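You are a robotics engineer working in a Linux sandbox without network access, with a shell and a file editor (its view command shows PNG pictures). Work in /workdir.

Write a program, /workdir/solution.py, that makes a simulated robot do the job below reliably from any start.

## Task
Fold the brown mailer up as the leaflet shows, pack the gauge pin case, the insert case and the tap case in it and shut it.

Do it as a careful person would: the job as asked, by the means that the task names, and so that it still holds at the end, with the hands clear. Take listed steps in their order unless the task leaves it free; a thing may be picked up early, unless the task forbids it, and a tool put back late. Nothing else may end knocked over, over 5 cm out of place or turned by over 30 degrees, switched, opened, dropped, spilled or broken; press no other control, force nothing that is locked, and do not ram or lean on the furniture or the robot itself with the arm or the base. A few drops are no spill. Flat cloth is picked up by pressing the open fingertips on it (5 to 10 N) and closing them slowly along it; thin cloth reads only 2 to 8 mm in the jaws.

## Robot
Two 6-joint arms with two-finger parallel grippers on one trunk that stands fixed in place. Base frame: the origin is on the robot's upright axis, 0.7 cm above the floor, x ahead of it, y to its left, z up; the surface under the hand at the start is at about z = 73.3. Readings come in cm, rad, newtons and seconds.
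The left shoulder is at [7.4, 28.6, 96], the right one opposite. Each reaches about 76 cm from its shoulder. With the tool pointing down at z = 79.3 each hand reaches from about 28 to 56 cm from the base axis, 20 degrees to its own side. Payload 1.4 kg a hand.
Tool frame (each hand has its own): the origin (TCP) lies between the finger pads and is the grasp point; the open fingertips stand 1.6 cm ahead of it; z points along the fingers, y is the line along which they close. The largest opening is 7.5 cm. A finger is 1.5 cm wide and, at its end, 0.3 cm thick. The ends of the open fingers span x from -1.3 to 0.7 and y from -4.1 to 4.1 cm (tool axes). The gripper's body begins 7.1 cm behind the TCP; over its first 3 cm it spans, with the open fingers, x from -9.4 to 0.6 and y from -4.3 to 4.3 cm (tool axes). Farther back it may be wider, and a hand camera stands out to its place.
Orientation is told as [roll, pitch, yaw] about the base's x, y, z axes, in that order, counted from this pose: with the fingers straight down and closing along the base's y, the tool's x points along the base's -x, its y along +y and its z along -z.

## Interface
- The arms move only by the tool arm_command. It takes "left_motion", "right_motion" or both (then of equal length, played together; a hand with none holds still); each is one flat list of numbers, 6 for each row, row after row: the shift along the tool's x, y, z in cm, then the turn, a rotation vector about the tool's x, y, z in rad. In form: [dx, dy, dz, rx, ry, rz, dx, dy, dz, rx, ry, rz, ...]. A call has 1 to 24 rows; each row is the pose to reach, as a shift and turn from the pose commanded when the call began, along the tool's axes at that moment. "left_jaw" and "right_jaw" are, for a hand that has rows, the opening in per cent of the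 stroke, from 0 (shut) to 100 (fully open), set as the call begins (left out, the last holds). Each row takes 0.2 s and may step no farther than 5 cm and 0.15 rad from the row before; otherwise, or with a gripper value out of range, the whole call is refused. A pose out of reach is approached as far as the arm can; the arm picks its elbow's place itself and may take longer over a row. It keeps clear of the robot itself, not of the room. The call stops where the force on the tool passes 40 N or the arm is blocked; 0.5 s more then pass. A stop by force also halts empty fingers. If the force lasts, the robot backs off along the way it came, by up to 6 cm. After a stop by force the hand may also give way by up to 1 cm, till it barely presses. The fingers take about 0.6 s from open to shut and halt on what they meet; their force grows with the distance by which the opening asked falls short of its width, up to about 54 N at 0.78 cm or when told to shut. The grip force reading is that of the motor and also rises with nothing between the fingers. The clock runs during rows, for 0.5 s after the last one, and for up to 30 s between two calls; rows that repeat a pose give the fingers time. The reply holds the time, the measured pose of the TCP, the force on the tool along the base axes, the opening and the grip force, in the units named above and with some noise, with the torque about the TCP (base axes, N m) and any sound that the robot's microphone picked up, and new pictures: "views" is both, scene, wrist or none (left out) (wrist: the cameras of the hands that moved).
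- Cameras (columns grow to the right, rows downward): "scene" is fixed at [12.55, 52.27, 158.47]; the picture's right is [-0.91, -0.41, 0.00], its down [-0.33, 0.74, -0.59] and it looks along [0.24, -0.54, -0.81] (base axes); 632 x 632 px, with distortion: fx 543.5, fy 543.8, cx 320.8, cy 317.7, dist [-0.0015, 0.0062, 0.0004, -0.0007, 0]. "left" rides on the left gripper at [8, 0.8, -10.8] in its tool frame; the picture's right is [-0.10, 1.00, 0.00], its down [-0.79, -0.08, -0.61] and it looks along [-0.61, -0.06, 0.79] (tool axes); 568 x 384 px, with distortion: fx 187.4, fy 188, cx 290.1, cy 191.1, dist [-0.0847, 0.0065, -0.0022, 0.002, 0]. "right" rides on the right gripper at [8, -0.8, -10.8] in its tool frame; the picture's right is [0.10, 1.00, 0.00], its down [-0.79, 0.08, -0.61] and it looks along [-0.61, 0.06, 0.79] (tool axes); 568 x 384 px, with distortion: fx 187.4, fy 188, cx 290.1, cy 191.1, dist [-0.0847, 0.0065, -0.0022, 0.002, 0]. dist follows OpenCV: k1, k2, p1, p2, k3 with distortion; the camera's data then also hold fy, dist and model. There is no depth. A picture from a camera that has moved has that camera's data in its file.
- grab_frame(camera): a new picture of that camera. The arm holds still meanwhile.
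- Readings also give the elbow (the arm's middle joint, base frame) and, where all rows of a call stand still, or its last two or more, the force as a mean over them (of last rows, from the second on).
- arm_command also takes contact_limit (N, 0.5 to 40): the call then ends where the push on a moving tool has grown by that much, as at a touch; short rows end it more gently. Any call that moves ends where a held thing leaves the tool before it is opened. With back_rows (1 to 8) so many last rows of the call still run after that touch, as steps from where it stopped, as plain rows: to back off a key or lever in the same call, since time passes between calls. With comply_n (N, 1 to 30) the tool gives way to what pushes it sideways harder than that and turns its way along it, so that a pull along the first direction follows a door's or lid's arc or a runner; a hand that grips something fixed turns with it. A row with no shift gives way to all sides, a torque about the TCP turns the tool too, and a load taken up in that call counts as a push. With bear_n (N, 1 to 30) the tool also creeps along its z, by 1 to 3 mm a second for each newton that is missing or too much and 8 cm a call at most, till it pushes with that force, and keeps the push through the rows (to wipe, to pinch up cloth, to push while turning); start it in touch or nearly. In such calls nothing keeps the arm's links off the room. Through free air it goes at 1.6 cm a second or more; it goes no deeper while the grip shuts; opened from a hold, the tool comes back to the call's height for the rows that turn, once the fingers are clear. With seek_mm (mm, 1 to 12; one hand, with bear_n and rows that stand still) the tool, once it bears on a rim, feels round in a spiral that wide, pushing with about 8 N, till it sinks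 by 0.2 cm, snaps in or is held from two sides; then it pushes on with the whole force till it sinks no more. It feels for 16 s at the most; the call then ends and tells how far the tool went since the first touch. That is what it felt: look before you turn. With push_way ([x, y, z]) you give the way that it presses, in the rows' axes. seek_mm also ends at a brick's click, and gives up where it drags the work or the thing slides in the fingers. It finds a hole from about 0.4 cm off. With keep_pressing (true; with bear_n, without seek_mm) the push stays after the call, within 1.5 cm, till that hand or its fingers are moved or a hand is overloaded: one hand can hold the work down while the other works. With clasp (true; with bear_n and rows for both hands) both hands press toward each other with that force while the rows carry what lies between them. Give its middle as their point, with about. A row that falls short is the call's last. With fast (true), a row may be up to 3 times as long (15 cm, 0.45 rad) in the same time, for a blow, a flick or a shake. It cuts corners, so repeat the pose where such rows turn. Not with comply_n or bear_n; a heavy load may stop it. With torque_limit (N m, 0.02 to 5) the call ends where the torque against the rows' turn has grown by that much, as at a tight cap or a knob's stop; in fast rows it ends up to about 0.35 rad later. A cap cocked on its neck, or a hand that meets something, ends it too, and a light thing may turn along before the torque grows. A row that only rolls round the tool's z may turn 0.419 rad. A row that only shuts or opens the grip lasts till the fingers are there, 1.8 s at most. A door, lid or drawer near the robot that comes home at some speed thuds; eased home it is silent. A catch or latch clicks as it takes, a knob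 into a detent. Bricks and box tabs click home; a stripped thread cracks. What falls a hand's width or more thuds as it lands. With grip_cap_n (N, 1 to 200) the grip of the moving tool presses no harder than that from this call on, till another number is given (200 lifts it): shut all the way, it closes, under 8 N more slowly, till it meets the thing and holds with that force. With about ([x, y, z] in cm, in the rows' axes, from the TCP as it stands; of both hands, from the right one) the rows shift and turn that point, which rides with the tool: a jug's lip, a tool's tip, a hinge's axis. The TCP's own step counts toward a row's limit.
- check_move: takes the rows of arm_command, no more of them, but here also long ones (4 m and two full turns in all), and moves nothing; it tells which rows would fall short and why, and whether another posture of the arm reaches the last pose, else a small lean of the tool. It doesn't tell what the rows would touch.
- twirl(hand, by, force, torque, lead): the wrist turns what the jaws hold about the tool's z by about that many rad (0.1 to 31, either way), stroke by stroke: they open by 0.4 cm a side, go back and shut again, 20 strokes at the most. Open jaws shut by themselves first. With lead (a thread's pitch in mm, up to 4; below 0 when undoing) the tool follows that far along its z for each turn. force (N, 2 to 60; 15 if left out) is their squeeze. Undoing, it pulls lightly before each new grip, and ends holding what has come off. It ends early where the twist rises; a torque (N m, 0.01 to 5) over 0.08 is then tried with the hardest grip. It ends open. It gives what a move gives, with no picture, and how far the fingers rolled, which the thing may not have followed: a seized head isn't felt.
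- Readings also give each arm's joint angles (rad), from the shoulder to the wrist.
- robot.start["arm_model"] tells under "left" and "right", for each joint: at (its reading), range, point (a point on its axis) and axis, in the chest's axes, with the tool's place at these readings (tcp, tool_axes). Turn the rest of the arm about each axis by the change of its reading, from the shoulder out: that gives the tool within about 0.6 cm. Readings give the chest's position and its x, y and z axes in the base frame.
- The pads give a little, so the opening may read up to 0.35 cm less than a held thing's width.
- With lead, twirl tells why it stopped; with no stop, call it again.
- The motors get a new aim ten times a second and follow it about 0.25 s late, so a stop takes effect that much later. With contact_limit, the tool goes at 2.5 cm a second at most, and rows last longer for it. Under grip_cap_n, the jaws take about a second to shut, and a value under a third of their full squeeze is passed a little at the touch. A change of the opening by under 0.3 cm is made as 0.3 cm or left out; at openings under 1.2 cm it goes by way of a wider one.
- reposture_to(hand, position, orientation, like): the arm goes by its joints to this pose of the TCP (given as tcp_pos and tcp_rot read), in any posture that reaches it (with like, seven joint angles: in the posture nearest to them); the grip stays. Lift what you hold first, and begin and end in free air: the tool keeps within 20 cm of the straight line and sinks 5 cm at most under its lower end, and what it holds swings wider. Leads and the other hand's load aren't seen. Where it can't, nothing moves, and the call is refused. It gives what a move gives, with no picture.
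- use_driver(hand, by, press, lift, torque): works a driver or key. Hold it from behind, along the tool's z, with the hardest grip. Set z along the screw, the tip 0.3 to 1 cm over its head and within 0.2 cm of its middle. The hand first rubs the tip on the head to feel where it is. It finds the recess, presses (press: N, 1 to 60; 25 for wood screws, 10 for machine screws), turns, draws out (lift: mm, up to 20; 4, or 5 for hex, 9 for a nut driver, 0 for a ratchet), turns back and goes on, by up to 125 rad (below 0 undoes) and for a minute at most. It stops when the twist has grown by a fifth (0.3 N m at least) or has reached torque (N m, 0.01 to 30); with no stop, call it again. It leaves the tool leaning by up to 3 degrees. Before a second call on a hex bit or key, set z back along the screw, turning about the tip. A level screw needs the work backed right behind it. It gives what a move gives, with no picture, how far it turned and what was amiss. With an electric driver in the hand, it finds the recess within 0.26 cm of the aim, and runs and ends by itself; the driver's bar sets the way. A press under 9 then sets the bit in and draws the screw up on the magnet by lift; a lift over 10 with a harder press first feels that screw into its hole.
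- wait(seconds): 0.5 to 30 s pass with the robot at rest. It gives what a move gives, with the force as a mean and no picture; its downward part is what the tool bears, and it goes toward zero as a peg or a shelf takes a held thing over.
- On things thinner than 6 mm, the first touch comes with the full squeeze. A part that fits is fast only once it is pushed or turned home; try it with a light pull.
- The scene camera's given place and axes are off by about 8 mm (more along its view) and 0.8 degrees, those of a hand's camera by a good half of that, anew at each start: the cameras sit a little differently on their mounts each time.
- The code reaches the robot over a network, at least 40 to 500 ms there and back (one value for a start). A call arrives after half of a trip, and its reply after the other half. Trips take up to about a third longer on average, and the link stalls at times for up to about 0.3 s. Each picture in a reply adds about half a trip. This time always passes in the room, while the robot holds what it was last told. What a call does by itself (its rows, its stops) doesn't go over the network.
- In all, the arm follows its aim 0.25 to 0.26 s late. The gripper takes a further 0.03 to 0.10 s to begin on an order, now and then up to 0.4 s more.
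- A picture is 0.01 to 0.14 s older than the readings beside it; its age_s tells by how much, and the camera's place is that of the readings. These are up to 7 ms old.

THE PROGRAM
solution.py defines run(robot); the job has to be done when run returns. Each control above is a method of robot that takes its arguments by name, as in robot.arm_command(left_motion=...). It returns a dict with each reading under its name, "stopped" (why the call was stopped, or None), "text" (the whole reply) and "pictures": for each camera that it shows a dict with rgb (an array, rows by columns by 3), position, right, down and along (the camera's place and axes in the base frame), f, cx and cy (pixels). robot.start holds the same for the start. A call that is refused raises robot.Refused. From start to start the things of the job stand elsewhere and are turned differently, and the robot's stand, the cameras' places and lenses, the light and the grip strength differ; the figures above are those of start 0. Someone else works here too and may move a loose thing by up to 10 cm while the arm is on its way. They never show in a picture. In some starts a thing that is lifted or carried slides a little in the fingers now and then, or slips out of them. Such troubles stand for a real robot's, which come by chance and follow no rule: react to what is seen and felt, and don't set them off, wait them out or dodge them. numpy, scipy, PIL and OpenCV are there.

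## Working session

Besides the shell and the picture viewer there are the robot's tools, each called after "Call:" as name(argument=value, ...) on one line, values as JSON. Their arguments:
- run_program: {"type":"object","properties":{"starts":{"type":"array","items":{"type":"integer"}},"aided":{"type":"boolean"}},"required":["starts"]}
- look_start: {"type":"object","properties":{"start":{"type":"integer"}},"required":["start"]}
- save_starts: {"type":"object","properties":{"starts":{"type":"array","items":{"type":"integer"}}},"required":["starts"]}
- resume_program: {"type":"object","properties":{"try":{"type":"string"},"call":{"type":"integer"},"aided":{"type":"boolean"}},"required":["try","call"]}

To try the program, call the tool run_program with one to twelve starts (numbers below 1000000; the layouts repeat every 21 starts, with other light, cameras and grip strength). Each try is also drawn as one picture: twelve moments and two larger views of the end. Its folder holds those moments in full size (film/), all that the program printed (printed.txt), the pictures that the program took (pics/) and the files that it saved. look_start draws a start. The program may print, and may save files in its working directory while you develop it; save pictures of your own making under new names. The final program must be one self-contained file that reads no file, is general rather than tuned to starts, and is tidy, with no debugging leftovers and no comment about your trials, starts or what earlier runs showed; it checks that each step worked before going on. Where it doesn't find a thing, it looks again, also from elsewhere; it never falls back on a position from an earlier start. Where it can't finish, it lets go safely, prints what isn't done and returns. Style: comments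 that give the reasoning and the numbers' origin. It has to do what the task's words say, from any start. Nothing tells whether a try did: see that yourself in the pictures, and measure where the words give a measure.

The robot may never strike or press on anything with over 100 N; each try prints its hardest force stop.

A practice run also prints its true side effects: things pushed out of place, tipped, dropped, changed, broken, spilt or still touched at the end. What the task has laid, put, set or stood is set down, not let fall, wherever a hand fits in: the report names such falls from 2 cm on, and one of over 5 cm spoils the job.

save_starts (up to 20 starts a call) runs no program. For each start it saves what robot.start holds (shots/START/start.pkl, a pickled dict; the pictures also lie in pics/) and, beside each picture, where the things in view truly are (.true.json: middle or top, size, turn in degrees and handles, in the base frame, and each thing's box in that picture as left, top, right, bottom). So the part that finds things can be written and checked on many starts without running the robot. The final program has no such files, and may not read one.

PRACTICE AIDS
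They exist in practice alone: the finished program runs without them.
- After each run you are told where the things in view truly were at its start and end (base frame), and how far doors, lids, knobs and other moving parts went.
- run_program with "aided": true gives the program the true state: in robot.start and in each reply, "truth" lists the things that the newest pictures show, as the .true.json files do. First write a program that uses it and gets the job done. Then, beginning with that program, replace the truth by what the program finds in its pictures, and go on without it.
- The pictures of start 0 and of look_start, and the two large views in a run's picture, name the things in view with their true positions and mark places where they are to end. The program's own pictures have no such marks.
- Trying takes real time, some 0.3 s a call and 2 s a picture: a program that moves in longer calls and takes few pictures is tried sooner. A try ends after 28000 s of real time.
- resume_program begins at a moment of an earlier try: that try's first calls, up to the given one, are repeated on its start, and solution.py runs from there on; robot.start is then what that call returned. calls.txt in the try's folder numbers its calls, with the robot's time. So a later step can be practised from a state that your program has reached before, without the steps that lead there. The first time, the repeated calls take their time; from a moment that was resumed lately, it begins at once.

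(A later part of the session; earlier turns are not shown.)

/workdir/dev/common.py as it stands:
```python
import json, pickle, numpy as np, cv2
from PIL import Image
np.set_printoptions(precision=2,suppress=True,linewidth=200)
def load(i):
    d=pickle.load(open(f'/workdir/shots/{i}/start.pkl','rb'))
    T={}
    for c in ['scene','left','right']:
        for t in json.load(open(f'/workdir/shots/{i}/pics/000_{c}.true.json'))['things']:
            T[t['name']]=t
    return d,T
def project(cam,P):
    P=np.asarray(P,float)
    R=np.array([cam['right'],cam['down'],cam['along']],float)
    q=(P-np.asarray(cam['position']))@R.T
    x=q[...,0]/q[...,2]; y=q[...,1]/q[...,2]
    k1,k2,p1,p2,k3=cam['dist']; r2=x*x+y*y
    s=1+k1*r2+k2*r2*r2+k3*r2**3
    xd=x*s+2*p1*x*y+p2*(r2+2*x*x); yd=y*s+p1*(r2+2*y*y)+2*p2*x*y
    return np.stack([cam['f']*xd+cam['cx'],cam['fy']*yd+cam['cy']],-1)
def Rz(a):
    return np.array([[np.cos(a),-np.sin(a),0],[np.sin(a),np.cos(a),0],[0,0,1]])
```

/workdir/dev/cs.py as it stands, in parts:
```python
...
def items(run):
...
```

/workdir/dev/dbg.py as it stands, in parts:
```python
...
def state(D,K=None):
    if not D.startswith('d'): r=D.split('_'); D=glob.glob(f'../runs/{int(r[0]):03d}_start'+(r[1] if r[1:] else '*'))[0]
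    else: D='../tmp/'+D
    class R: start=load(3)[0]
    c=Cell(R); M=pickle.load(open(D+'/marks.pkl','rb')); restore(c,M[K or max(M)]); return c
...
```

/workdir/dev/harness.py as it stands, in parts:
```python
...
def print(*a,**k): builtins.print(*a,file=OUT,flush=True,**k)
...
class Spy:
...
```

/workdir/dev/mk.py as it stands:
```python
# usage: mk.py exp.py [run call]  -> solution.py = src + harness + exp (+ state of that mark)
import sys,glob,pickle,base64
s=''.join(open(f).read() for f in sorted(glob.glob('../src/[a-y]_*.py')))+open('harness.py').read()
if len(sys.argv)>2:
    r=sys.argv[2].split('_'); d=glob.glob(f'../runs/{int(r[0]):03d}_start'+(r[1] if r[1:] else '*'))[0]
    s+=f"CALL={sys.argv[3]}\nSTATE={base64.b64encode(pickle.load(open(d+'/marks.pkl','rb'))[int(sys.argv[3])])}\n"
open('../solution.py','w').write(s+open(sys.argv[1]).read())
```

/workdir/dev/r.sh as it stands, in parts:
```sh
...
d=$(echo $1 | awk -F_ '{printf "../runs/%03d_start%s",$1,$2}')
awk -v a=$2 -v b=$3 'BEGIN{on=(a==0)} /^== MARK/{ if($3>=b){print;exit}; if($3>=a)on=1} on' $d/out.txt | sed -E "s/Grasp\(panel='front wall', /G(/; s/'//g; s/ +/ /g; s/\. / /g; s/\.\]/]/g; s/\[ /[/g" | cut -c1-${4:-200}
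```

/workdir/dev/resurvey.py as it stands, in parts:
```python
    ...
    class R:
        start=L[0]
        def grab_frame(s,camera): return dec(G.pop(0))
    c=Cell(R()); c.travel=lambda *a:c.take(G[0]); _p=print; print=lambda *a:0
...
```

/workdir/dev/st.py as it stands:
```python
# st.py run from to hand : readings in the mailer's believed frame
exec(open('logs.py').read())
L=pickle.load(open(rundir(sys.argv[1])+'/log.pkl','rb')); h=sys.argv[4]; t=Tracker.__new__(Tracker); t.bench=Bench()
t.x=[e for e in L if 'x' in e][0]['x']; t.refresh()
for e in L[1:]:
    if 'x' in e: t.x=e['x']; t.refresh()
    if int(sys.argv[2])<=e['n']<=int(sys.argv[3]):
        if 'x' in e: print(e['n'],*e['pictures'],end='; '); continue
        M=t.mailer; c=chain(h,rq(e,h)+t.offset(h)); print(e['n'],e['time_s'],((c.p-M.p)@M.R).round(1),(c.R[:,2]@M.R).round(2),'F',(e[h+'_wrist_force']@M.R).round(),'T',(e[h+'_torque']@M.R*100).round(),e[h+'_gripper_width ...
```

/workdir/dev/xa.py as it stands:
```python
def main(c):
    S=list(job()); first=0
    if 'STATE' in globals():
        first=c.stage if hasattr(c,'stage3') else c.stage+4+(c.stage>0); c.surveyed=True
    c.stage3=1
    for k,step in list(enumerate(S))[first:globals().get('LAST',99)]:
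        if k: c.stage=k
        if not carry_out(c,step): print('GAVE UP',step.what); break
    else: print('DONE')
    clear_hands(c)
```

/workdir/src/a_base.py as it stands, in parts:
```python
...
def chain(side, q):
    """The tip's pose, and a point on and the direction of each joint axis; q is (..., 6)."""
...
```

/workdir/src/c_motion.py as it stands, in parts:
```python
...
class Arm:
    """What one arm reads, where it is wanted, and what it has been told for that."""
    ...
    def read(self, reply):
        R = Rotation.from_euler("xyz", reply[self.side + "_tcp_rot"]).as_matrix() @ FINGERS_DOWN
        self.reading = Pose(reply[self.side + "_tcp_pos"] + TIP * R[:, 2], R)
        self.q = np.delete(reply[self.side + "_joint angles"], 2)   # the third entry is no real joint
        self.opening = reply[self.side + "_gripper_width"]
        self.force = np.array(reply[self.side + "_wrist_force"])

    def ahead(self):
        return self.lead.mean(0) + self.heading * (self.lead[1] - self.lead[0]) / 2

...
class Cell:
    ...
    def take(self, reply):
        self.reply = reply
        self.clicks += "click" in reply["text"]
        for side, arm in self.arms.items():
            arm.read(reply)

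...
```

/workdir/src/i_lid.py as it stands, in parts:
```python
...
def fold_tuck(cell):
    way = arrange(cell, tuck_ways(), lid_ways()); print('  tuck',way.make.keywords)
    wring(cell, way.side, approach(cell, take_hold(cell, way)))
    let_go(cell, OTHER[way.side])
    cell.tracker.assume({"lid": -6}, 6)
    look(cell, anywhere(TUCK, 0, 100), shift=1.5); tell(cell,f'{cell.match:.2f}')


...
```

```bash
cd /workdir/dev; for s in 6 12 16 17 13; do echo "## $s"; awk '/MARK.*right lid wing/{on=1} on' ../runs/053_start$s/out.txt | sed -E "s/Grasp\(panel='front wall', /G(/; s/'//g; s/ +/ /g; s/\. / /g; s/\.\]/]/g; s/\[ /[/g; s/ (R|L)(FE|BE|OW|WT|IW)=[^ ]*//g" | grep -v MARK | grep -v recovered | cut -c1-140 | head -$([ $s = 13 ] && echo 90 || echo 20); done
```

```text
## 6
 tuck {side: left, sway: 48, slant: 48, held: G(along=5.0, slant=45, camera=1)}
 809 l top at [-4.4 11.2 14.5] err [0.1 0.1 0.8] [1 -1 -0] F [-1 -0 6] T [-13 9 -13] w 0.21
 >> 819 0.88 [32.8 0.6 74.3] -76 | 32.6 0.5 74.5 -77.0 0 FW=91/90 BW=89/91 LID=-3/-5 TF=61/61 RLW=88/88 LLW=88/86
 carry left {slant: 75, along: -4, camera: -1} [36 4 -70.01] goal [36 4 -70.01]
 833 l carried at [-5.5 -2 3.4] err [0.4 -0.3 -0 ] [-0 -1 -0] F [1 -1 2] T [2 28 4] w 0.24
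 >> 839 carried 0.85 [35.8 3.5 74.3] -71 | 35.6 3.5 74.5 -71.0 0 FW=91/91 BW=89/90 LID=-3/-5 TF=61/61 RLW=88/88 LLW=88/86
 lid left {lean: 20, camera: -1}
 853 l at [-0.2 6.4 18.5] err [-0.2 -0.1 0.2] [-0 -0 0] F [5 6 2] T [-1 8 -5] w 6.16
 854 l at [-0.3 3.8 17.2] err [-0.3 0 0.1] [0 -0 0] F [4 5 2] T [-1 0 -5] w 5.84
 855 l at [-0.2 1.3 15.5] err [-0.2 -0.3 0.1] [-0 0 -0] F [5 5 3] T [-11 -1 -7] w 5.56
 856 l at [-0.4 -0.5 13.4] err [-0.4 -0.4 0 ] [-1 0 -0] F [4 5 2] T [-8 1 -8] w 5.14
 857 l at [-0.5 -0.4 12.3] err [-0.4 -0.2 -0.2] [-0 1 0] F [-0 2 7] T [-4 10 -3] w 4.65
 858 l at [-0.4 -0.3 12.2] err [-0.3 -0.3 0.1] [-1 0 -0] F [4 3 2] T [-8 -2 -9] w 3.95
 859 l at [-0.3 -3.1 7.1] err [-0.2 -0.3 0.3] [1 0 -0] F [0 -3 9] T [-2 9 5] w 3.88
 860 l at [-0.3 -3.3 6.9] err [-0.2 -0.1 0.2] [0 1 -0] F [-1 1 -1] T [28 -4 -2] w 4.2
 861 l at [-0.2 -3.6 6.5] err [-0.2 0.2 -0.2] [1 1 -0] F [-4 -2 4] T [16 -3 6] w 4.9
 862 l at [-0.5 -4 5.8] err [-0.4 0.4 -0.5] [2 1 -0] F [0 -1 10] T [27 4 4] w 5.81
 >> 868 0.79 [35.1 3.5 74.3] -70 | 35.1 3.3 74.5 -70.0 0 FW=91/89 BW=89/91 LID=85/91 TF=86/88 RLW=88/89 LLW=88/89
DONE
## 12
 tuck {side: right, sway: 48, slant: 48, held: G(along=-5.0, slant=45, camera=-1)}
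 795 r top at [4.3 11.1 14.6] err [-0.2 0.1 0.9] [1 1 0] F [1 -1 5] T [-17 6 5] w 0.21
 >> 805 0.78 [40.2 -11.6 74 ] -94 | 39.3 -12.3 74.2 -95.0 0 FW=91/90 BW=89/90 LID=-6/-7 TF=64/65 RLW=88/90 LLW=86/89
 lid right {lean: -20, camera: -1}
 818 r at [-0.1 7 18.2] err [-0.1 0.1 0.1] [1 0 0] F [1 2 2] T [-6 -1 -1] w 6.11
 819 r at [-0 4.2 17.2] err [-0.1 0.2 0.1] [0 -0 -0] F [0 8 2] T [-9 3 5] w 5.79
 820 r at [0 1.7 15.6] err [-0 0 0.2] [0 -0 -0] F [-1 6 2] T [-4 -1 -1] w 5.5
 821 r at [0.1 -0.7 13.2] err [0 -0.5 -0.1] [-1 -1 -0] F [1 5 2] T [-12 2 7] w 5.2
 822 r at [0 -0.5 12.3] err [-0 -0.2 -0.1] [-0 -0 -0] F [1 -0 5] T [-9 -3 5] w 4.62
 823 r at [0.1 -0.5 12.1] err [-0 -0.3 0.1] [-1 -0 -0] F [-1 5 4] T [-10 -6 3] w 3.95
 824 r at [-0.5 -3.7 6.5] err [-0.5 -0.8 -0.2] [-1 1 2] F [0 -0 7] T [-9 7 1] w 4.21
 825 r at [-0.1 -3.6 6.7] err [-0.2 -0.3 0 ] [-0 0 0] F [-0 -2 2] T [16 -5 -2] w 4.24
 826 r at [0.1 -4 6.3] err [-0 -0.2 -0.3] [-0 -0 -0] F [-0 -4 4] T [16 -1 -5] w 4.94
 827 r at [0.3 -4.3 5.7] err [0.3 0.2 -0.5] [1 -1 0] F [-1 0 11] T [29 -6 -6] w 5.74
 >> 834 0.70 [40 -11.4 74 ] -94 | 39.2 -12.3 74.2 -95.0 0 FW=90/89 BW=89/91 LID=94/92 TF=89/88 RLW=88/90 LLW=86/89
DONE
## 16
 tuck {side: left, sway: 38, slant: 48, held: G(along=5.0, slant=45, camera=1)}
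 862 l top at [-4.4 9.4 15.2] err [0.1 -0.1 0.6] [1 -1 -0] F [-1 -1 4] T [-17 2 -14] w 0.21
 >> 872 0.79 [34.6 -5.8 74.8] -84 | 34.0 -6.9 74.7 -87.0 0 FW=91/90 BW=89/91 LID=-6/-7 TF=67/65 RLW=90/90 LLW=88/91
 carry left {slant: 75, along: -4, camera: -1} [36 -8 -110.01] goal [36 -8 -110.01]
 889 l carried at [-3.8 -1.9 3.3] err [-0.2 -0.1 -0.1] [0 1 2] F [-5 -4 0] T [8 -20 22] w 0.27
 >> 895 carried 0.88 [35.9 -8 74.8] -109 | 35.2 -9.1 74.7 -111.0 0 FW=91/90 BW=89/90 LID=-6/-8 TF=66/65 RLW=90/90 LLW=88/91
 lid right {lean: 20, camera: 1}
 908 r at [0.1 6.8 18.2] err [0 0 0.2] [0 0 -0] F [-4 6 4] T [-8 -1 3] w 6.06
 909 r at [-0 4.1 17.1] err [-0.1 0.1 0.2] [-0 0 -0] F [-3 6 2] T [-8 -1 4] w 5.76
 910 r at [-0 1.5 15.5] err [-0.1 -0 0.2] [-0 0 0] F [-4 5 2] T [-14 2 7] w 5.46
 911 r at [0 -0.1 13.6] err [-0.1 0.1 0.4] [0 0 -0] F [-3 3 3] T [-3 -4 5] w 5.16
 912 r at [0 -0.1 12.7] err [-0 0.2 0.3] [1 0 -0] F [0 0 6] T [2 -5 5] w 4.68
 913 r at [0 -0.2 12.2] err [-0 0 0.2] [0 0 -0] F [-2 3 3] T [-11 4 2] w 3.99
 914 r at [-0.4 -3.4 6.5] err [-0.5 -0.4 -0.1] [-1 1 1] F [-1 -1 7] T [2 -8 -2] w 3.96
 915 r at [-0.2 -3.6 6.4] err [-0.2 -0.3 -0.2] [-1 0 0] F [-2 -0 -1] T [15 5 -1] w 4.2
 916 r at [0.1 -3.9 6.3] err [0 -0 -0.3] [-0 -0 0] F [3 -3 2] T [9 3 -9] w 4.92
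 917 r at [0.3 -4.1 5.7] err [0.2 0.3 -0.4] [1 -1 -0] F [-1 -0 9] T [20 4 2] w 5.82
 >> 923 0.74 [35.7 -8 74.8] -108 | 35.3 -9.2 74.7 -111.0 0 FW=91/89 BW=89/91 LID=85/91 TF=85/88 RLW=89/90 LLW=88/91
DONE
## 17
 tuck {side: left, sway: 48, slant: 48, held: G(along=5.0, slant=45, camera=1)}
 877 l top at [-4.5 11.1 14.4] err [0 -0 0.7] [1 -0 0] F [-2 -2 7] T [-26 8 -16] w 0.22
 >> 887 0.78 [35.6 -7.7 73.4] -81 | 35.6 -6.8 73.4 -79.0 0 FW=91/90 BW=89/91 LID=-6/-9 TF=65/65 RLW=93/93 LLW=91/94
 lid right {lean: -20, camera: -1}
 904 r at [0 7.2 18.5] err [-0 0.1 0.4] [1 0 0] F [-1 0 2] T [-8 -8 -5] w 6.05
 905 r at [-0.2 4.1 17.1] err [-0.2 -0.2 0 ] [-0 0 0] F [-2 8 1] T [-10 1 -0] w 5.72
 906 r at [-0.1 1.3 15.3] err [-0.2 -0.5 -0.1] [-1 0 0] F [-1 6 2] T [-14 2 3] w 5.44
 907 r at [0.1 -0.6 13 ] err [0 -0.5 -0.3] [-1 -0 0] F [-0 6 2] T [-12 5 5] w 5.15
 908 r at [0.1 -0.5 12.5] err [0.1 -0.3 0 ] [-1 -0 0] F [1 -0 6] T [-13 2 7] w 4.64
 909 r at [0.1 -0.7 12.2] err [0 -0.6 0.1] [-2 0 0] F [1 4 5] T [-9 1 4] w 4.14
 910 r at [0.1 -3.7 5.6] err [0 -0.8 -1.1] [-2 -1 1] F [0 1 6] T [-11 2 1] w 4.07
 911 r at [0.3 -3.5 6 ] err [0.2 -0.2 -0.6] [-1 -1 1] F [-1 -1 -2] T [15 -7 6] w 4.07
 912 r at [0.4 -3.9 6.3] err [0.3 -0.1 -0.4] [-0 -1 1] F [0 -5 3] T [11 -7 2] w 4.9
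 913 r at [0.6 -4.2 5.6] err [0.6 0.2 -0.6] [1 -2 0] F [-1 -2 10] T [13 -5 -5] w 5.76
 >> 920 0.72 [36 -7.3 73.4] -82 | 36.3 -6.4 73.4 -80.0 0 FW=90/89 BW=89/91? LID=88/92 TF=89/88 RLW=93/93 LLW=91/94
DONE
## 13
 tuck {side: left, sway: 38, slant: 48, held: G(along=5.0, slant=45, camera=1)}
 816 l top at [-4.2 9.7 15.1] err [0.3 0.2 0.5] [1 -1 -0] F [-4 -0 5] T [-16 6 -41] w 0.21
 >> 826 0.81 [40.8 -10.5 73.2] -94 | 41.8 -9.5 73.2 -92.0 0 FW=90/90 BW=89/90 LID=-3/-5 TF=63/63 RLW=90/91 LLW=88/91
 carry left {slant: 75, along: -4, camera: -1} [38 -12 -110.01] goal [38 -12 -110.01]
 842 l carried at [-4.3 -6.5 3.1] err [-0.5 0.1 -0.3] [-0 1 2] F [-1 1 -2] T [3 -15 26] w 0.24
 >> 848 carried 0.82 [38.4 -11.6 73.2] -109 | 39.5 -10.7 73.2 -106.0 0 FW=90/90 BW=89/90 LID=-3/-4 TF=63/63 RLW=90/91? LLW=88/91
 lid right {lean: 20, camera: 1}
 861 r at [0.1 6.2 17.9] err [0.1 -0.2 -0.2] [-1 -0 -0] F [-1 2 2] T [-6 -6 -5] w 6.15
 862 r at [0.1 3.5 17.1] err [0 -0.2 0.1] [-1 0 -0] F [-4 7 1] T [-9 -3 9] w 5.85
 863 r at [0.2 1.3 15.3] err [0.2 -0.2 0 ] [-0 0 -0] F [-2 6 2] T [-13 -1 7] w 5.55
 864 r at [0.3 0.1 13.7] err [0.2 0.2 0.3] [1 0 -0] F [-2 3 3] T [-10 -4 7] w 5.16
 865 r at [0.3 -0.2 12.2] err [0.3 0.1 -0.3] [0 -1 -0] F [2 -2 6] T [-4 -7 -1] w 4.65
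 866 r at [0.3 -0.3 12 ] err [0.3 -0.1 -0.1] [0 0 -0] F [-3 5 3] T [-15 -5 8] w 3.99
 867 r at [0 -2.4 7.2] err [-0 0.5 0.6] [2 1 -0] F [2 -3 13] T [-30 -17 -3] w 4.17
 868 r at [-0.2 -2.7 7.1] err [-0.3 0.6 0.5] [2 1 -0] F [-0 0 -0] T [7 -1 -2] w 4.14
 869 r at [-0.1 -2.7 6.7] err [-0.1 1.1 0.1] [3 1 -1] F [4 -2 6] T [16 -1 -8] w 4.95
 870 r at [-0 -3 6.7] err [-0.1 1.5 0.5] [4 0 -0] F [1 -4 17] T [29 -27 -17] w 5.73
 >> 876 0.71 [38.5 -11.4 73.2] -110 | 39.6 -10.6 73.2 -108.0 0 FW=90/89 BW=89/90 LID=79/79 TF=95/98 RLW=90/92 LLW=88/91
 lid right {lean: 0, camera: 1}
 890 r at [0.2 -2.3 10.8] err [0.2 -0.2 -0 ] [-1 -0 -0] F [5 -4 -1] T [5 -0 -7] w 5.25
 891 r at [-0 -0.9 13.1] err [-0 -0.7 -0 ] [-1 -0 -0] F [5 -5 0] T [6 2 -7] w 5.25
 892 r at [0 -0.5 11.9] err [0 -0.2 -0.4] [-1 -1 -0] F [-1 -0 3] T [-7 -5 -6] w 4.65
 893 r at [0 -0.4 11.3] err [0 -0.2 -0.5] [-1 -0 -0] F [-5 4 0] T [-10 -5 6] w 4.14
 894 r at [0.1 -1.9 9.2] err [0.1 0.9 2.7] [5 -2 1] F [1 -6 19] T [-42 -43 -5] w 4.08
 895 r at [-0 -1.5 8.8] err [-0 1.8 2.3] [5 -1 0] F [4 -0 8] T [4 -10 -2] w 4.11
 896 r at [0.1 -1.6 8.3] err [0.1 2.2 1.8] [5 -1 -0] F [3 0 11] T [-10 -7 -11] w 4.83
 897 r at [0 -2.7 7.5] err [0 1.7 1.5] [4 -0 0] F [0 2 18] T [-23 -35 -5] w 5.82
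 >> 903 0.73 [39.7 -11.7 73.2] -112 | 40.9 -10.8 73.2 -111.0 0 FW=90/89 BW=89/91 LID=78/78 TF=95/99 RLW=90/95 LLW=88/91
 lid right {lean: 20, camera: 1}
 915 r at [-0.2 -3.4 6.7] err [-0.3 0.2 0.5] [1 0 0] F [2 -3 7] T [-23 -11 4] w 4.95
 916 r at [0.3 -3.3 8.5] err [0.2 -0.2 -0.1] [-0 -1 1] F [-0 -1 -4] T [8 4 -5] w 4.95
 917 r at [0.4 -2.5 10.7] err [0.4 -0.4 -0.2] [-1 -1 -0] F [5 -4 -1] T [6 2 -6] w 5.25
 918 r at [0.5 -1.3 13 ] err [0.5 -1 -0.3] [-2 -2 0] F [6 -6 -1] T [6 3 -6] w 5.25
 919 r at [0.5 -0.8 11.9] err [0.5 -0.5 -0.5] [-1 -2 0] F [-0 -1 2] T [-8 0 -6] w 4.65
 920 r at [0.7 -0.8 11.3] err [0.6 -0.5 -0.7] [-1 -2 -0] F [-4 5 1] T [-8 0 7] w 4.14
 921 r at [0.7 -2.9 6.3] err [0.6 -0 -0.3] [0 -2 -0] F [1 0 6] T [1 -10 -4] w 4.17
 922 r at [0.6 -3 6.8] err [0.6 0.3 0.2] [1 -1 -1] F [1 0 1] T [19 -3 -5] w 4.17
 923 r at [0.6 -3.4 7 ] err [0.5 0.5 0.4] [2 -2 -1] F [4 -2 8] T [23 -2 -16] w 4.89
 924 r at [0.6 -3.7 7.1] err [0.5 0.8 0.9] [3 -2 -1] F [2 -3 18] T [18 -26 -13] w 5.76
 >> 930 0.82 [42.3 -11.2 73.2] -115 | 43.4 -10.2 73.2 -113.0 0 FW=90/90 BW=89/90 LID=78/80 TF=96/98 RLW=90/96 LLW=88/91
 lid right {lean: 20, camera: 1}
 941 r at [-0.1 -3.6 6.2] err [-0.1 -0 0.1] [-0 0 0] F [-0 -0 3] T [-7 -10 5] w 5.19
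 942 r at [0.4 -3.6 8.4] err [0.3 -0.4 -0.3] [-1 -1 0] F [-0 -0 -3] T [9 7 -0] w 5.19
 943 r at [0.4 -2.7 10.7] err [0.4 -0.7 -0.2] [-1 -1 0] F [6 -4 -1] T [4 1 -5] w 5.19
 944 r at [0.7 -1.3 13 ] err [0.6 -1.1 -0.3] [-2 -2 0] F [4 -5 -1] T [8 3 -12] w 5.19
 945 r at [0.6 -0.8 11.9] err [0.5 -0.5 -0.5] [-1 -2 0] F [0 -1 2] T [-9 -3 -4] w 4.68
 946 r at [0.7 -0.8 11.3] err [0.6 -0.6 -0.7] [-1 -2 -1] F [-6 5 0] T [-12 -6 6] w 4.08
 947 r at [-0.2 -2.7 7.4] err [-0.2 0.3 0.8] [1 1 0] F [3 -3 10] T [-25 -21 3] w 4.05
 948 r at [-0 -3.3 6.7] err [-0.1 0 0.1] [0 0 -0] F [-0 0 -1] T [13 2 5] w 4.11
 949 r at [0.1 -3.7 7 ] err [0 0.2 0.4] [1 -1 -0] F [4 -3 5] T [13 -0 -9] w 4.92
 950 r at [0.1 -4 7 ] err [0.1 0.5 0.8] [2 -1 -0] F [2 -3 16] T [25 -22 -15] w 5.79
 >> 956 0.81 [43.8 -11.1 73.2] -118 | 45.0 -10.1 73.2 -116.0 0 FW=90/89 BW=90/90 LID=79/80 TF=98/98 RLW=90/95 LLW=88/91
 lid right {lean: 20, camera: 1}
 968 r at [-0.2 -3.3 6.6] err [-0.3 0 0.6] [0 -0 0] F [1 -2 6] T [-19 -11 3] w 4.71
 969 r at [0.2 -3.3 8.3] err [0.2 -0.3 -0.2] [-0 -1 -0] F [-1 -0 -4] T [10 3 3] w 5.01
 970 r at [0.5 -2.5 10.7] err [0.4 -0.6 -0.1] [-1 -1 0] F [3 -5 -0] T [7 5 -5] w 5.01
 971 r at [0.6 -1.2 13.1] err [0.5 -1 -0.2] [-2 -2 0] F [5 -7 -0] T [6 -6 -10] w 5.01
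 972 r at [0.7 -0.9 11.8] err [0.6 -0.5 -0.6] [-1 -2 0] F [0 -1 3] T [-7 -4 -6] w 4.62
 973 r at [0.8 -0.8 11.2] err [0.8 -0.5 -0.8] [-1 -3 -0] F [-5 4 -0] T [-10 -3 7] w 4.11
 974 r at [1 -3.3 5.6] err [0.9 -0.4 -1 ] [-1 -3 1] F [1 0 3] T [3 -11 -3] w 4.11
 975 r at [0.5 -3.8 6.1] err [0.5 -0.4 -0.5] [-1 -1 0] F [1 -0 -2] T [12 -1 6] w 4.11
 976 r at [0.5 -4.3 6.4] err [0.5 -0.4 -0.2] [-0 -1 0] F [4 -2 2] T [17 1 2] w 4.92
 977 r at [0.8 -4.8 5.5] err [0.7 -0.3 -0.7] [0 -2 0] F [-1 0 9] T [6 -13 -6] w 5.82
 >> 983 0.79 [45.6 -11.3 73.2] -121 | 46.8 -10.2 73.2 -119.0 0 FW=90/89 BW=90/91 LID=85/92 TF=90/88 RLW=90/94 LLW=88/91
 lid right {lean: 20, camera: 1}
 995 r at [0.2 -3.6 4.8] err [0.1 0.1 -0.3] [-0 -0 -0] F [0 -0 3] T [4 -7 -2] w 5.13
 996 r at [0.4 -3.5 7.6] err [0.4 -0.1 -0.4] [-0 -1 -0] F [0 -0 -4] T [8 2 1] w 5.13
 997 r at [0.6 -2.6 10.3] err [0.5 -0.4 -0.3] [-1 -1 -0] F [6 -4 0] T [6 4 -8] w 5.13
 998 r at [0.8 -1.2 12.8] err [0.7 -1 -0.5] [-2 -2 -0] F [5 -6 -1] T [8 1 -9] w 5.13
 999 r at [1 -0.8 11.5] err [0.9 -0.5 -0.9] [-1 -3 -0] F [-0 -1 1] T [-9 -6 -5] w 4.62
 1000 r at [1.1 -0.9 10.6] err [1 -0.7 -1.4] [-2 -3 -0] F [-6 5 0] T [-6 -6 7] w 4.14
 1001 r at [0.9 -3.8 5 ] err [0.8 -0.9 -1.5] [-3 -2 1] F [1 0 3] T [-11 -2 -1] w 4.14
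 1002 r at [1 -4.3 5.1] err [1 -1 -1.5] [-3 -2 0] F [-1 0 -3] T [11 5 -1] w 4.14
 1003 r at [1.2 -5 5.5] err [1.2 -1 -1.1] [-3 -3 -0] F [5 -3 2] T [7 1 4] w 4.95
 1004 r at [1.2 -5 5.5] err [1.2 -0.5 -0.6] [-1 -3 -0] F [2 -3 10] T [13 -11 -6] w 5.82
 >> 1010 0.78 [46.2 -11.5 73.2] -123 | 46.8 -10.2 73.2 -119.0 0 FW=90/89 BW=90/91 LID=85/92 TF=89/88 RLW=90/94 LLW=88/91?
DONE
```

```bash
cd /workdir/dev; python3 st.py 53_8 856 886 right | cut -c1-150; echo; python3 st.py 53_8 868 886 left | cut -c1-150; ls ../runs/053_start8 ../runs/053_start8/film; grep -n "cs " ../runs/053_start13/out.txt | tail -12 | cut -c1-170; cat logs.py dbg.py
```

```text
856 1540.8 [ 5.1 -5.7  3.2] [-0.7  -0.01 -0.71] F [1. 0. 3.] T [-5.  7.  4.] 2.62 [ 0.21  0.34  2.31  0.2   0.8  -1.3 ]
857 1542.6 [ 5.1 -5.6  3.1] [-0.7  -0.   -0.71] F [2. 1. 4.] T [ 5.  1. 11.] 0.24 [ 0.21  0.34  2.32  0.19  0.8  -1.29]
858 1543.5 [ 5.1 -5.5  3.3] [-0.7   0.   -0.71] F [ 1.  6. -2.] T [-5.  9.  7.] 0.24 [ 0.21  0.33  2.32  0.19  0.8  -1.29]
859 left; 860 right; 861 scene; 862 1550.7 [ 5.1 -5.4  3.4] [-0.71  0.   -0.71] F [ 1.  5. -2.] T [ 8. 12.  7.] 0.24 [ 0.21  0.33  2.32  0.19  0.8  -1
863 1552.3 [ 5.1 -5.4  3.4] [-0.71 -0.   -0.71] F [ 1.  5. -2.] T [2. 9. 6.] 0.24 [ 0.22  0.33  2.32  0.19  0.8  -1.29]
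864 1553.7 [ 5.1 -5.4  3.4] [-0.71 -0.   -0.71] F [ 2.  4. -2.] T [-2.  5.  6.] 0.24 [ 0.22  0.33  2.32  0.19  0.8  -1.29]
865 left; 866 right; 867 scene; 868 1556.0 [ 5.3 -5.3  3.4] [-0.7  -0.   -0.71] F [ 2.  4. -2.] T [ 2. 18.  5.] 0.24 [ 0.22  0.33  2.32  0.19  0.8  -1
869 1557.3 [ 5.3 -5.3  3.4] [-0.7  -0.   -0.71] F [ 1.  5. -2.] T [-3. 11.  8.] 0.24 [ 0.22  0.33  2.32  0.19  0.8  -1.29]
870 1558.4 [ 5.3 -5.3  3.4] [-0.7  -0.   -0.71] F [ 2.  4. -2.] T [-0. 12.  7.] 0.24 [ 0.22  0.33  2.32  0.19  0.8  -1.29]
871 1559.9 [ 5.3 -5.3  3.4] [-0.7  -0.   -0.71] F [ 2.  4. -3.] T [-1. 17. 11.] 0.24 [ 0.22  0.33  2.32  0.19  0.8  -1.29]
872 1561.1 [ 5.3 -5.3  3.4] [-0.7  -0.   -0.71] F [ 1.  4. -3.] T [ 6. 17.  8.] 0.24 [ 0.22  0.33  2.32  0.19  0.8  -1.29]
873 1563.3 [ 5.3 -5.3  3.4] [-0.7  -0.   -0.71] F [ 2.  6. -2.] T [5. 6. 1.] 0.24 [ 0.22  0.33  2.32  0.19  0.8  -1.29]
874 1565.0 [ 5.3 -5.3  3.4] [-0.7  -0.   -0.71] F [ 2.  4. -3.] T [-1. 12. 10.] 0.24 [ 0.22  0.33  2.32  0.19  0.8  -1.29]
875 1570.2 [ 5.5 -4.3  3.6] [-0.7   0.04 -0.71] F [ 2.  5. -3.] T [-14.  50. -27.] 0.24 [ 0.21  0.33  2.32  0.15  0.82 -1.28]
876 1585.9 [ 5.5 -4.2  3.6] [-0.7   0.04 -0.71] F [ 1.  4. -3.] T [-18.  25. -25.] 0.24 [ 0.21  0.33  2.32  0.14  0.82 -1.28]
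877 1588.7 [ 5.3 -5.5  3.3] [-0.7   0.   -0.72] F [ 1.  4. -2.] T [-5. 26.  4.] 0.24 [ 0.22  0.33  2.33  0.18  0.81 -1.28]
878 1589.7 [ 5.3 -5.5  3.3] [-0.7   0.   -0.72] F [ 1.  4. -0.] T [-14.   6.   1.] 0.24 [ 0.22  0.33  2.33  0.18  0.81 -1.28]
879 1591.5 [ 5.3 -5.5  3.3] [-0.7   0.   -0.72] F [-1.  4. -2.] T [ -2. -21.   4.] 0.24 [ 0.22  0.33  2.33  0.18  0.81 -1.28]
880 1593.1 [ 5.3 -5.5  3.3] [-0.7   0.   -0.72] F [-0.  2. -1.] T [ 1. 11.  1.] 0.24 [ 0.22  0.33  2.33  0.18  0.81 -1.28]
881 1594.1 [ 5.3 -5.4  3.4] [-0.7   0.   -0.71] F [-0.  4. -3.] T [ -4.  -6. -16.] 0.24 [ 0.22  0.32  2.33  0.18  0.81 -1.29]
882 1595.9 [ 5.  -5.3  3.6] [-0.71  0.   -0.7 ] F [-1.  4. -3.] T [ -5. -10.  -4.] 2.65 [ 0.22  0.32  2.33  0.17  0.8  -1.3 ]
883 1597.5 [ 7.9 -5.   6.4] [-0.71  0.01 -0.71] F [-1. -0. -4.] T [  4. -11.  -9.] 2.65 [ 0.12  0.24  2.29  0.38  0.78 -1.43]
884 left; 885 right; 886 scene; 

868 1556.0 [-7.8  6.4 23.4] [ 0.68 -0.04 -0.73] F [-4. -8. -3.] T [13.  6.  0.] 2.97 [ 0.49  0.81  0.69  1.24  0.91 -0.96]
869 1557.3 [-7.9  6.2 22.8] [ 0.67 -0.06 -0.74] F [ -5. -11.  -4.] T [4. 3. 9.] 2.97 [ 0.49  0.83  0.68  1.25  0.91 -0.97]
870 1558.4 [-7.9  6.2 22.7] [ 0.67 -0.06 -0.74] F [-2. -5. -1.] T [-0.  5.  8.] 2.97 [ 0.49  0.84  0.66  1.27  0.91 -0.98]
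871 1559.9 [-7.4  6.8 22.2] [ 0.67 -0.06 -0.74] F [2. 5. 3.] T [ 1. 10. -2.] 2.97 [ 0.5   0.87  0.63  1.26  0.91 -0.96]
872 1561.1 [-7.9  5.6 22.8] [ 0.67 -0.07 -0.74] F [3. 6. 0.] T [ 4.  6. 13.] 2.97 [ 0.5   0.82  0.69  1.27  0.91 -0.97]
873 1563.3 [-4.6  5.4 17.6] [ 0.66 -0.09 -0.75] F [-3. -5.  1.] T [-7. -1. -6.] 2.97 [ 0.56  0.87  0.81  1.08  0.93 -0.89]
874 1565.0 [-4.5  5.8 17.7] [ 0.66 -0.07 -0.75] F [-2.  3.  3.] T [ -3. -11.  -9.] 0.22 [ 0.56  0.87  0.81  1.06  0.94 -0.89]
875 1570.2 [-3.9  9.5 16.2] [ 0.68  0.72 -0.13] F [-4. -5. 10.] T [-83.  73. -35.] 0.22 [ 0.75  0.65  2.19 -1.18  1.55 -1.46]
876 1585.9 [-3.8  9.5 16.2] [ 0.68  0.72 -0.12] F [-3. -3.  7.] T [-52.  56. -17.] 0.22 [ 0.75  0.66  2.19 -1.2   1.55 -1.47]
877 1588.7 [-4.6  5.  17.2] [ 0.66  0.63 -0.41] F [-6. -5.  2.] T [ 10. -16. -24.] 0.22 [ 0.79  0.33  2.18 -0.56  1.55 -1.19]
878 1589.7 [-4.6  4.9 17.2] [ 0.66  0.63 -0.41] F [-6. -5.  1.] T [ 11. -11. -12.] 0.22 [ 0.79  0.33  2.18 -0.56  1.55 -1.19]
879 1591.5 [-4.2  4.8 17.1] [ 0.67  0.62 -0.41] F [-4. -4.  0.] T [11.  2.  6.] 2.62 [ 0.79  0.34  2.18 -0.56  1.53 -1.19]
880 1593.1 [-7.3  1.7 20. ] [ 0.68  0.62 -0.39] F [ 4.  3. -2.] T [ 9. -9.  1.] 2.62 [ 0.79  0.12  2.34 -0.53  1.53 -1.19]
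881 1594.1 [-7.3  1.7 19.9] [ 0.68  0.62 -0.39] F [ 5.  3. -1.] T [11. -6.  3.] 2.62 [ 0.79  0.12  2.34 -0.53  1.53 -1.19]
882 1595.9 [-7.3  1.7 19.9] [ 0.68  0.62 -0.39] F [ 4.  3. -2.] T [10. -7.  8.] 2.62 [ 0.79  0.12  2.34 -0.53  1.53 -1.19]
883 1597.5 [-7.3  1.7 19.9] [ 0.68  0.62 -0.39] F [ 4.  4. -1.] T [11. -9.  5.] 2.62 [ 0.79  0.12  2.34 -0.53  1.53 -1.19]
884 left; 885 right; 886 scene; 
../runs/053_start8:
calls.txt
film
film.png
log.pkl
marks.pkl
out.txt
pics
printed.txt
solution.py

../runs/053_start8/film:
00_0s.png
01_487s.png
02_924s.png
03_1159s.png
04_1390s.png
05_1528s.png
06_1686s.png
07_1807s.png
08_1918s.png
09_1981s.png
10_2051s.png
11_2120s.png
78:  cs 413 inser 0.73 [33.3 36.8] 13 | [33.2, 37.3, 73.9] 15.0 0
81:  cs 428 inser 0.69 [34.5 41.1] 21 | [33.7, 41.2, 73.9] 23.0 0
106:  cs 521 gauge 0.69 [ 25.5 -38.7] 145 | [28.2, -38.1, 73.9] 146.0 0
112:  cs 534 gauge 0.42 [ 26.7 -38.5] 68 | [27.6, -38.5, 73.9] 157.0 0
115:  cs 544 gauge 0.75 [ 35.7 -38.7] 151 | [38.1, -37.6, 73.9] 153.0 0
118:  cs 546 gauge 0.72 [ 35.2 -38.5] 152 | [38.1, -37.6, 73.9] 153.0 0
122:  cs 576 gauge 0.55 [40.9 -1.6] 178 | [41.8, -0.3, 74.2] 0.0 0 [ 5.2 -0.1  0.2] [ 4.9 -0.   1. ]
129:  cs 599 inser 0.72 [33.9 40.9] 21 | [33.7, 41.2, 73.9] 23.0 0
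133:  cs 632 inser 0.53 [42.9  6.6] 108 | [43.6, 7.1, 74.2] 110.0 0 [-2.   2.1  0.2] [-1.6  2.1  1. ]
140:  cs 656 tap c 0.61 [ 41.1 -45.7] 124 | [44.5, -44.6, 73.9] 126.0 0
146:  cs 663 tap c 0.66 [ 41.4 -45.8] 124 | [44.5, -44.6, 73.9] 126.0 0
150:  cs 697 tap c 0.44 [41.8  7.9] 62 | [42.4, 8.9, 74.2] 63.0 0 [-2.6 -2.1  0.1] [-2.7 -1.9  1. ]
exec(open('env.py').read())
import zlib,types
sys.modules['solmod']=types.ModuleType('solmod'); sys.modules['solmod'].Case=Case
def short(n): return ''.join(w[0] for w in n.split()).upper() if n!='lid' else 'LID'
def rundir(r):
    r=r.split('_'); return glob.glob(f'/workdir/runs/{int(r[0]):03d}_start'+(r[1] if r[1:] else '*'))[0]
def looks(run,least=3):
    """yields (call, tracker at the state before the look, views, truth)"""
    d=rundir(run); L=pickle.load(open(d+'/log.pkl','rb')); M=pickle.load(open(d+'/marks.pkl','rb')); S=pickle.loads(zlib.decompress(M[min(M)]))
    T={}; grp=[]
    for e in L+[{}]:
        if 'x' in e: grp.append(e)
        elif grp:
            if len(grp)>=least:
                t=Tracker.__new__(Tracker); t.__dict__.update(S['tr']); t.bench=Bench(); t.bench.__dict__.update(S['bench']); g=grp[0]; t.x,t.P=g['x'].copy(),g['P'].copy(); t.refresh()
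                t.posture={h:rq(g,h) for h in SIDE}; V=[]
                for g in grp[:3]: V+=mkviews(t,dict(g,pictures={n:dict(p,rgb=cv2.imdecode(p['rgb'],1)[...,::-1].copy()) for n,p in g['pictures'].items()}))
                yield grp[0]['n'],t,V,T
            grp=[]
        for x in e.get('truth') or []: T[x['name'].replace('brown mailer ','')]=dict(x,n=e.get('n',0))
# exec'd: gives c restored from a dry or real run's mark: D=folder, K=mark
exec(open('env.py').read())
from common import load
_o=os.getcwd(); os.chdir('/workdir/tmp'); exec(open('/workdir/dev/harness.py').read()); os.chdir(_o); del print
def state(D,K=None):
    if not D.startswith('d'): r=D.split('_'); D=glob.glob(f'../runs/{int(r[0]):03d}_start'+(r[1] if r[1:] else '*'))[0]
    else: D='../tmp/'+D
    class R: start=load(3)[0]
    c=Cell(R); M=pickle.load(open(D+'/marks.pkl','rb')); restore(c,M[K or max(M)]); return c
def why(c,side,keys,first=FINGER_BEADS):
    q,room=joints_for(side,*stacked(keys))
    print(' room',room, 'ease',ease(c,side,*stacked(keys)))
    for sp,k,qq in zip(swept(side,keys),keys,q):
        s=sp[first:]; D=np.c_[k.mailer.distance(s[:,:3]),s[:,2]-c.bench.z]-s[:,3:]; i,j=np.unravel_index(D.argmin(),D.shape)
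        print('  ',np.degrees(qq).round(),round(D.min(),1),i+first,(NAMES+['bench'])[j],'chest',chest_gap(sp).round(1),'leaf',gap_between(sp,c.obstacles['leaflet']).round(1),'other',gap_between(sp,c.beads(OTHER[side])).round(1))
```

```bash
cd /workdir/dev; (cat xa.py; echo; echo "SNAP=1"; echo "ATTEMPTS=1") > xs.py; python3 mk.py xs.py 53_8 848
```

```text
(no output)
```

Call:
resume_program(try="053_start8", call=848, aided=true)

```text
start 8: the program ran to its end; ended at 1691 s after 87 calls; force stops 0; side effects: none; picture: runs/054_start8/film.png
truly, at the start (base frame, cm): brown mailer middle [50.5, 20.1, 75.1], turned 149.0 degrees; gauge pin case middle [54.7, -11.8, 75.8], turned 59.0 degrees; brown mailer inside top [50.2, 19.7, 75.3], turned 149.0 degrees; insert case middle [41.1, 57.1, 75.8], turned -113.0 degrees; tap case middle [43.3, -17.5, 75.8], turned -109.0 degrees; brown mailer right inner wall middle [34.1, 30.1, 75.1], turned to 0.0 degrees (shut 90.0, open 0.0); brown mailer right wall top middle [36.8, 28.4, 75.1], turned to 0.0 degrees (shut 90.0, open 0.0); brown mailer tuck flap middle [37.8, -0.6, 75.1], turned to -0.0 degrees (shut 90.0, open 0.0); brown mailer right outer wall middle [39.6, 26.7, 75.1], turned to -0.0 degrees (shut 90.0, open 0.0); brown mailer right back ear middle [36.1, 19.3, 75.1], turned to 0.0 degrees (shut 90.0, open 0.0); brown mailer right lid wing middle [32.6, 11.7, 75.1], turned to 0.0 degrees (shut 90.0, open 0.0); brown mailer lid middle [41.9, 6.1, 75.1], turned to -0.0 degrees (shut 90.0, open 0.0); brown mailer right front ear middle [44.6, 33.2, 75.1], turned to -0.0 degrees (shut 90.0, open 0.0); brown mailer left lid wing middle [51.1, 0.4, 75.1], turned to 0.0 degrees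 (shut 90.0, open 0.0); brown mailer back wall middle [46.1, 13.0, 75.1], turned to -0.0 degrees (shut 90.0, open 0.0); brown mailer front wall middle [54.8, 27.1, 75.1], turned to 0.0 degrees (shut 90.0, open 0.0)
truly, at the end (base frame, cm): brown mailer right wall top middle [42.2, -18.3, 81.0], turned to 83.5 degrees (shut 90.0, open 0.0); brown mailer right lid wing middle [42.3, -17.5, 78.6], turned to 89.3 degrees (shut 90.0, open 0.0); brown mailer right inner wall middle [42.2, -18.0, 78.1], turned to 95.7 degrees (shut 90.0, open 0.0); brown mailer lid middle [42.5, -8.8, 80.7], turned to 91.4 degrees (shut 90.0, open 0.0); brown mailer right outer wall middle [42.2, -18.7, 78.0], turned to 89.6 degrees (shut 90.0, open 0.0); brown mailer front wall middle [37.0, -8.7, 78.0], turned to 89.3 degrees (shut 90.0, open 0.0); brown mailer back wall middle [47.8, -9.0, 78.0], turned to 91.1 degrees (shut 90.0, open 0.0); brown mailer left wall top middle [42.8, 0.7, 80.9], turned to 86.5 degrees (shut 90.0, open 0.0); brown mailer left inner wall middle [42.7, 0.3, 78.1], turned to 92.7 degrees (shut 90.0, open 0.0); brown mailer left outer wall middle [42.8, 1.0, 78.0], turned to 89.5 degrees (shut 90.0, open 0.0)
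truly, parts that move: brown mailer right inner wall turns from 90 (shut) to 0 (open) degrees: 0 at the start, 0 to 99.8 on the way, 95.7 at the end; brown mailer right wall top turns from 90 (shut) to 0 (open) degrees: 0 at the start, 0 to 98.9 on the way, 83.5 at the end; brown mailer tuck flap turns from 90 (shut) to 0 (open) degrees: -0 at the start, -14.2 to 115.8 on the way, 88.1 at the end; brown mailer right outer wall turns from 90 (shut) to 0 (open) degrees: -0 at the start, -0 to 90.5 on the way, 89.6 at the end; brown mailer right back ear turns from 90 (shut) to 0 (open) degrees: 0 at the start, -27.9 to 159.1 on the way, 89.5 at the end; brown mailer right lid wing turns from 90 (shut) to 0 (open) degrees: 0 at the start, -22.1 to 156.5 on the way, 89.3 at the end; brown mailer lid turns from 90 (shut) to 0 (open) degrees: -0 at the start, -28 to 91.5 on the way, 91.4 at the end; brown mailer right front ear turns from 90 (shut) to 0 (open) degrees: -0 at the start, -49 to 151.9 on the way, 89.5 at the end
```

```bash
cd /workdir/dev; cat > q.sh <<'E'
# q.sh run_start : compact log without wall angles
d=$(echo $1 | awk -F_ '{printf "../runs/%03d_start%s",$1,$2}')
sed -E "s/Grasp\(panel='front wall', /G(/; s/'//g; s/ +/ /g; s/\. / /g; s/\.\]/]/g; s/\[ /[/g; s/ (R|L)(FE|BE|OW|WT|IW)=[^ ]*//g" $d/out.txt | cut -c1-${2:-150}
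E
sh q.sh 54_8
```

```text
 tuck {side: left, sway: 38, slant: 48, held: G(along=5.0, slant=45, camera=1)}
 878 l top at [-4.5 9.1 15.2] err [0 -0.4 0.6] [0 -0 -0] F [-2 -2 4] T [-24 19 -14] w 0.22
 >> 881 top [40.1 -9.7 75.3] -92 | 42.0 -9.2 75.1 -91.0 0 FW=91/90 BW=89/85 LID=-1/-28 TF=-2/109 RLW=88/89 LLW=89/90
 >> 891 0.83 [40.5 -9.6 75.3] -91 | 41.9 -9.0 75.1 -91.0 0 FW=90/90 BW=89/90 LID=-4/-5 TF=65/63 RLW=88/89 LLW=89/90
== MARK 891 fold the tuck flap t 1601.6 cpu 4
 lid right {lean: -20, camera: -1}
 906 r at [-0.1 6.6 18.3] err [-0.1 0.2 0.3] [0 -0 0] F [-1 5 1] T [-8 7 -3] w 6.05
 >> 907 grip 0.2 [40.4 -9.6 75.3] -91 | 41.9 -9.0 75.1 -91.0 0 FW=90/90 BW=89/90 LID=-4/-5 TF=65/63 RLW=89/89 LLW=89/90
 908 r at [0.1 3.9 17.2] err [0.1 0.2 0.3] [1 0 0] F [-0 7 1] T [-3 -0 3] w 5.75
 >> 909 grip 0.2 [40.4 -9.6 75.3] -91 | 41.9 -9.0 75.1 -91.0 0 FW=90/90 BW=89/91 LID=-4/6 TF=65/69 RLW=89/89 LLW=89/90
 910 r at [0.1 1.5 15.6] err [0.1 0.1 0.3] [0 -0 -0] F [-1 8 3] T [-13 -2 7] w 5.45
 >> 911 grip 0.0 [40.4 -9.6 75.3] -91 | 41.9 -9.0 75.1 -91.0 0 FW=90/90 BW=89/91 LID=-4/16 TF=65/79 RLW=89/89 LLW=89/90
 912 r at [0.3 -0.5 13.5] err [0.2 -0.3 0.2] [-0 -0 -0] F [-1 6 3] T [-14 1 8] w 5.16
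 >> 913 grip 0.7 [40.4 -9.6 75.3] -91 | 41.9 -9.0 75.1 -91.0 0 FW=90/90 BW=89/91 LID=-4/22 TF=65/94 RLW=89/89 LLW=89/90
 914 r at [0.3 -0.4 12.6] err [0.3 -0 0.2] [-0 -1 -0] F [1 -0 6] T [-11 -6 7] w 4.67
 >> 915 grip 1.3 [40.4 -9.6 75.3] -91 | 41.9 -9.0 75.1 -91.0 0 FW=90/90 BW=89/91 LID=-4/24 TF=65/104 RLW=89/89 LLW=89/90
 916 r at [0.3 -0.3 12.2] err [0.3 -0.1 0.2] [0 -1 -0] F [-0 2 2] T [-6 3 6] w 3.94
 >> 917 grip 1.9 [40.4 -9.6 75.3] -91 | 41.9 -9.1 75.1 -91.0 0 FW=90/90 BW=89/91 LID=-4/27 TF=65/116 RLW=89/89 LLW=89/90
 >> 919 squeezed [40.4 -9.6 75.3] -91 | 41.9 -9.1 75.1 -91.0 0 FW=90/90 BW=89/91 LID=-4/27 TF=65/116 RLW=89/89 LLW=89/90
 920 r at [-0.5 -3.3 7 ] err [-0.6 -0.4 0.4] [-0 1 2] F [3 -2 9] T [-23 -9 6] w 3.89
 >> 921 grip 1.6 [40.4 -9.6 75.3] -91 | 42.5 -8.8 75.1 -92.0 0 FW=90/90 BW=89/91 LID=-4/71 TF=65/108 RLW=89/89 LLW=89/90
 922 r at [0.1 -3.9 6.2] err [-0 -0.6 -0.4] [-1 -0 1] F [0 -3 3] T [17 2 12] w 4.19
 >> 923 grip 1.4 [40.4 -9.6 75.3] -91 | 42.5 -8.8 75.1 -92.0 0 FW=90/90 BW=89/91 LID=-4/81 TF=65/97 RLW=89/89 LLW=89/90
 924 r at [0.1 -4.3 6.3] err [0.1 -0.4 -0.4] [-0 -1 0] F [-0 -5 2] T [12 -1 3] w 4.89
 >> 925 grip 0.7 [40.4 -9.6 75.3] -91 | 42.5 -8.8 75.1 -92.0 0 FW=90/90 BW=89/91 LID=-4/84 TF=65/95 RLW=89/89 LLW=89/90
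 926 r at [0.5 -4.6 5.5] err [0.4 -0.2 -0.7] [0 -2 0] F [-2 -0 9] T [7 -7 -1] w 5.78
 >> 927 grip 0.1 [40.4 -9.6 75.3] -91 | 42.5 -8.8 75.1 -92.0 0 FW=90/89 BW=89/91 LID=-4/91 TF=65/88 RLW=89/89 LLW=89/90
 >> 930 up [40.4 -9.6 75.3] -91 | 42.5 -8.8 75.1 -92.0 0 FW=90/89 BW=89/91 LID=90/91 TF=90/88 RLW=89/89 LLW=89/90
 >> 935 0.78 [41 -9.5 75.3] -93 | 42.5 -8.8 75.1 -92.0 0 FW=90/89 BW=89/91 LID=93/91 TF=89/88 RLW=89/89 LLW=89/90
== MARK 935 shut the lid t 1689.5 cpu 6
DONE
== MARK 935 end t 1689.5 cpu 6
```

```bash
cd /workdir/dev; cat > rp.py <<'E'
# exec'd: replay(run, mark) gives a cell whose robot returns the logged replies
exec(open('dbg.py').read())
def replay(D,K):
    c=state(D,K); r=D.split('_'); d=glob.glob(f'../runs/{int(r[0]):03d}_start'+r[1])[0]; L={e.get('n',0):e for e in pickle.load(open(d+'/log.pkl','rb'))}
    class R:
        Refused=KeyError; start=L.get(K,L[0]); n=K
        def __getattr__(s,name):
            def f(**k):
                R.n+=1; e=L[R.n]; assert ('x' in e)==(name=='grab_frame'),(R.n,name)
                return dict(e,pictures={n:dict(p,rgb=cv2.imdecode(p['rgb'],1)[...,::-1].copy()) for n,p in e['pictures'].items()})
            return f
    c.robot=Spy(R()); c.robot.n=K; c.robot.cell=c; c.take(R.start); return c
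E
cat > t.py <<'E'
exec(open('rp.py').read())
c=replay('53_8',848)
_l=Arm.learn
def learn(a,o):
    m=a.loaded-a.q; t=a.told; _l(a,o)
    print(c.robot.n,a.side,o,'miss',(m*1000).round(),'head',a.heading,'ahead',(a.ahead()*1000).round(),'rebase',(a.told.p-t.p),'fk',chain(a.side,a.q).p-a.reading.p)
Arm.learn=learn
fold_tuck(c)
E
python3 t.py 2>&1 | cut -c1-230
```

```text
  tuck {'side': 'left', 'sway': 38, 'slant': 48, 'held': Grasp(panel='front wall', along=5.0, slant=45, camera=1)}
868 left True miss [  1.  26. -25.  24.  -1. -13.] head [ 1.    1.   -1.    1.   -1.    0.57] ahead [ 13.  51. -50.  36. -11.  12.] rebase [0. 0. 0.] fk [-0.01  0.01 -0.05]
869 left True miss [  1.   9. -16.   8.  -1.  -4.] head [ 1.  1. -1.  1. -1. -1.] ahead [ 15.  58. -50.  42. -12. -17.] rebase [0. 0. 0.] fk [0.01 0.01 0.03]
870 left False miss [ 1. -0. -0. -6. -0.  5.] head [ 1.  1. -1.  1. -1. -1.] ahead [ 16.  58. -50.  37. -13. -13.] rebase [0. 0. 0.] fk [-0.01  0.03 -0.01]
871 left False miss [ -2. -31.  31.   5.  -0.  -8.] head [ 1.  1. -1. -1. -1.  1.] ahead [ 16.  58. -50.  -4. -13.  19.] rebase [0. 0. 0.] fk [-0.    0.02 -0.04]
    876 l top at [-4.   9.5 16. ] err [0.5 0.  1.4] [ 4. -1. -1.] F [-3. -3.  7.] T [-52.  55. -17.] w 0.22
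  >> 886 0.81 [40.1 -9.7 75.3] -91 | 41.5 -9.0 75.1 -91.0 0 FW=91/90 BW=89/90 TF=79/55 RFE=91/90? RBE=93/nan? ROW=89/90 RWT=85/84 RIW=93/96 RLW=88/89 LFE=88/90? LBE=90/nan? LOW=89/90 LWT=86/86 LIW=95/93 LLW=89/91
```

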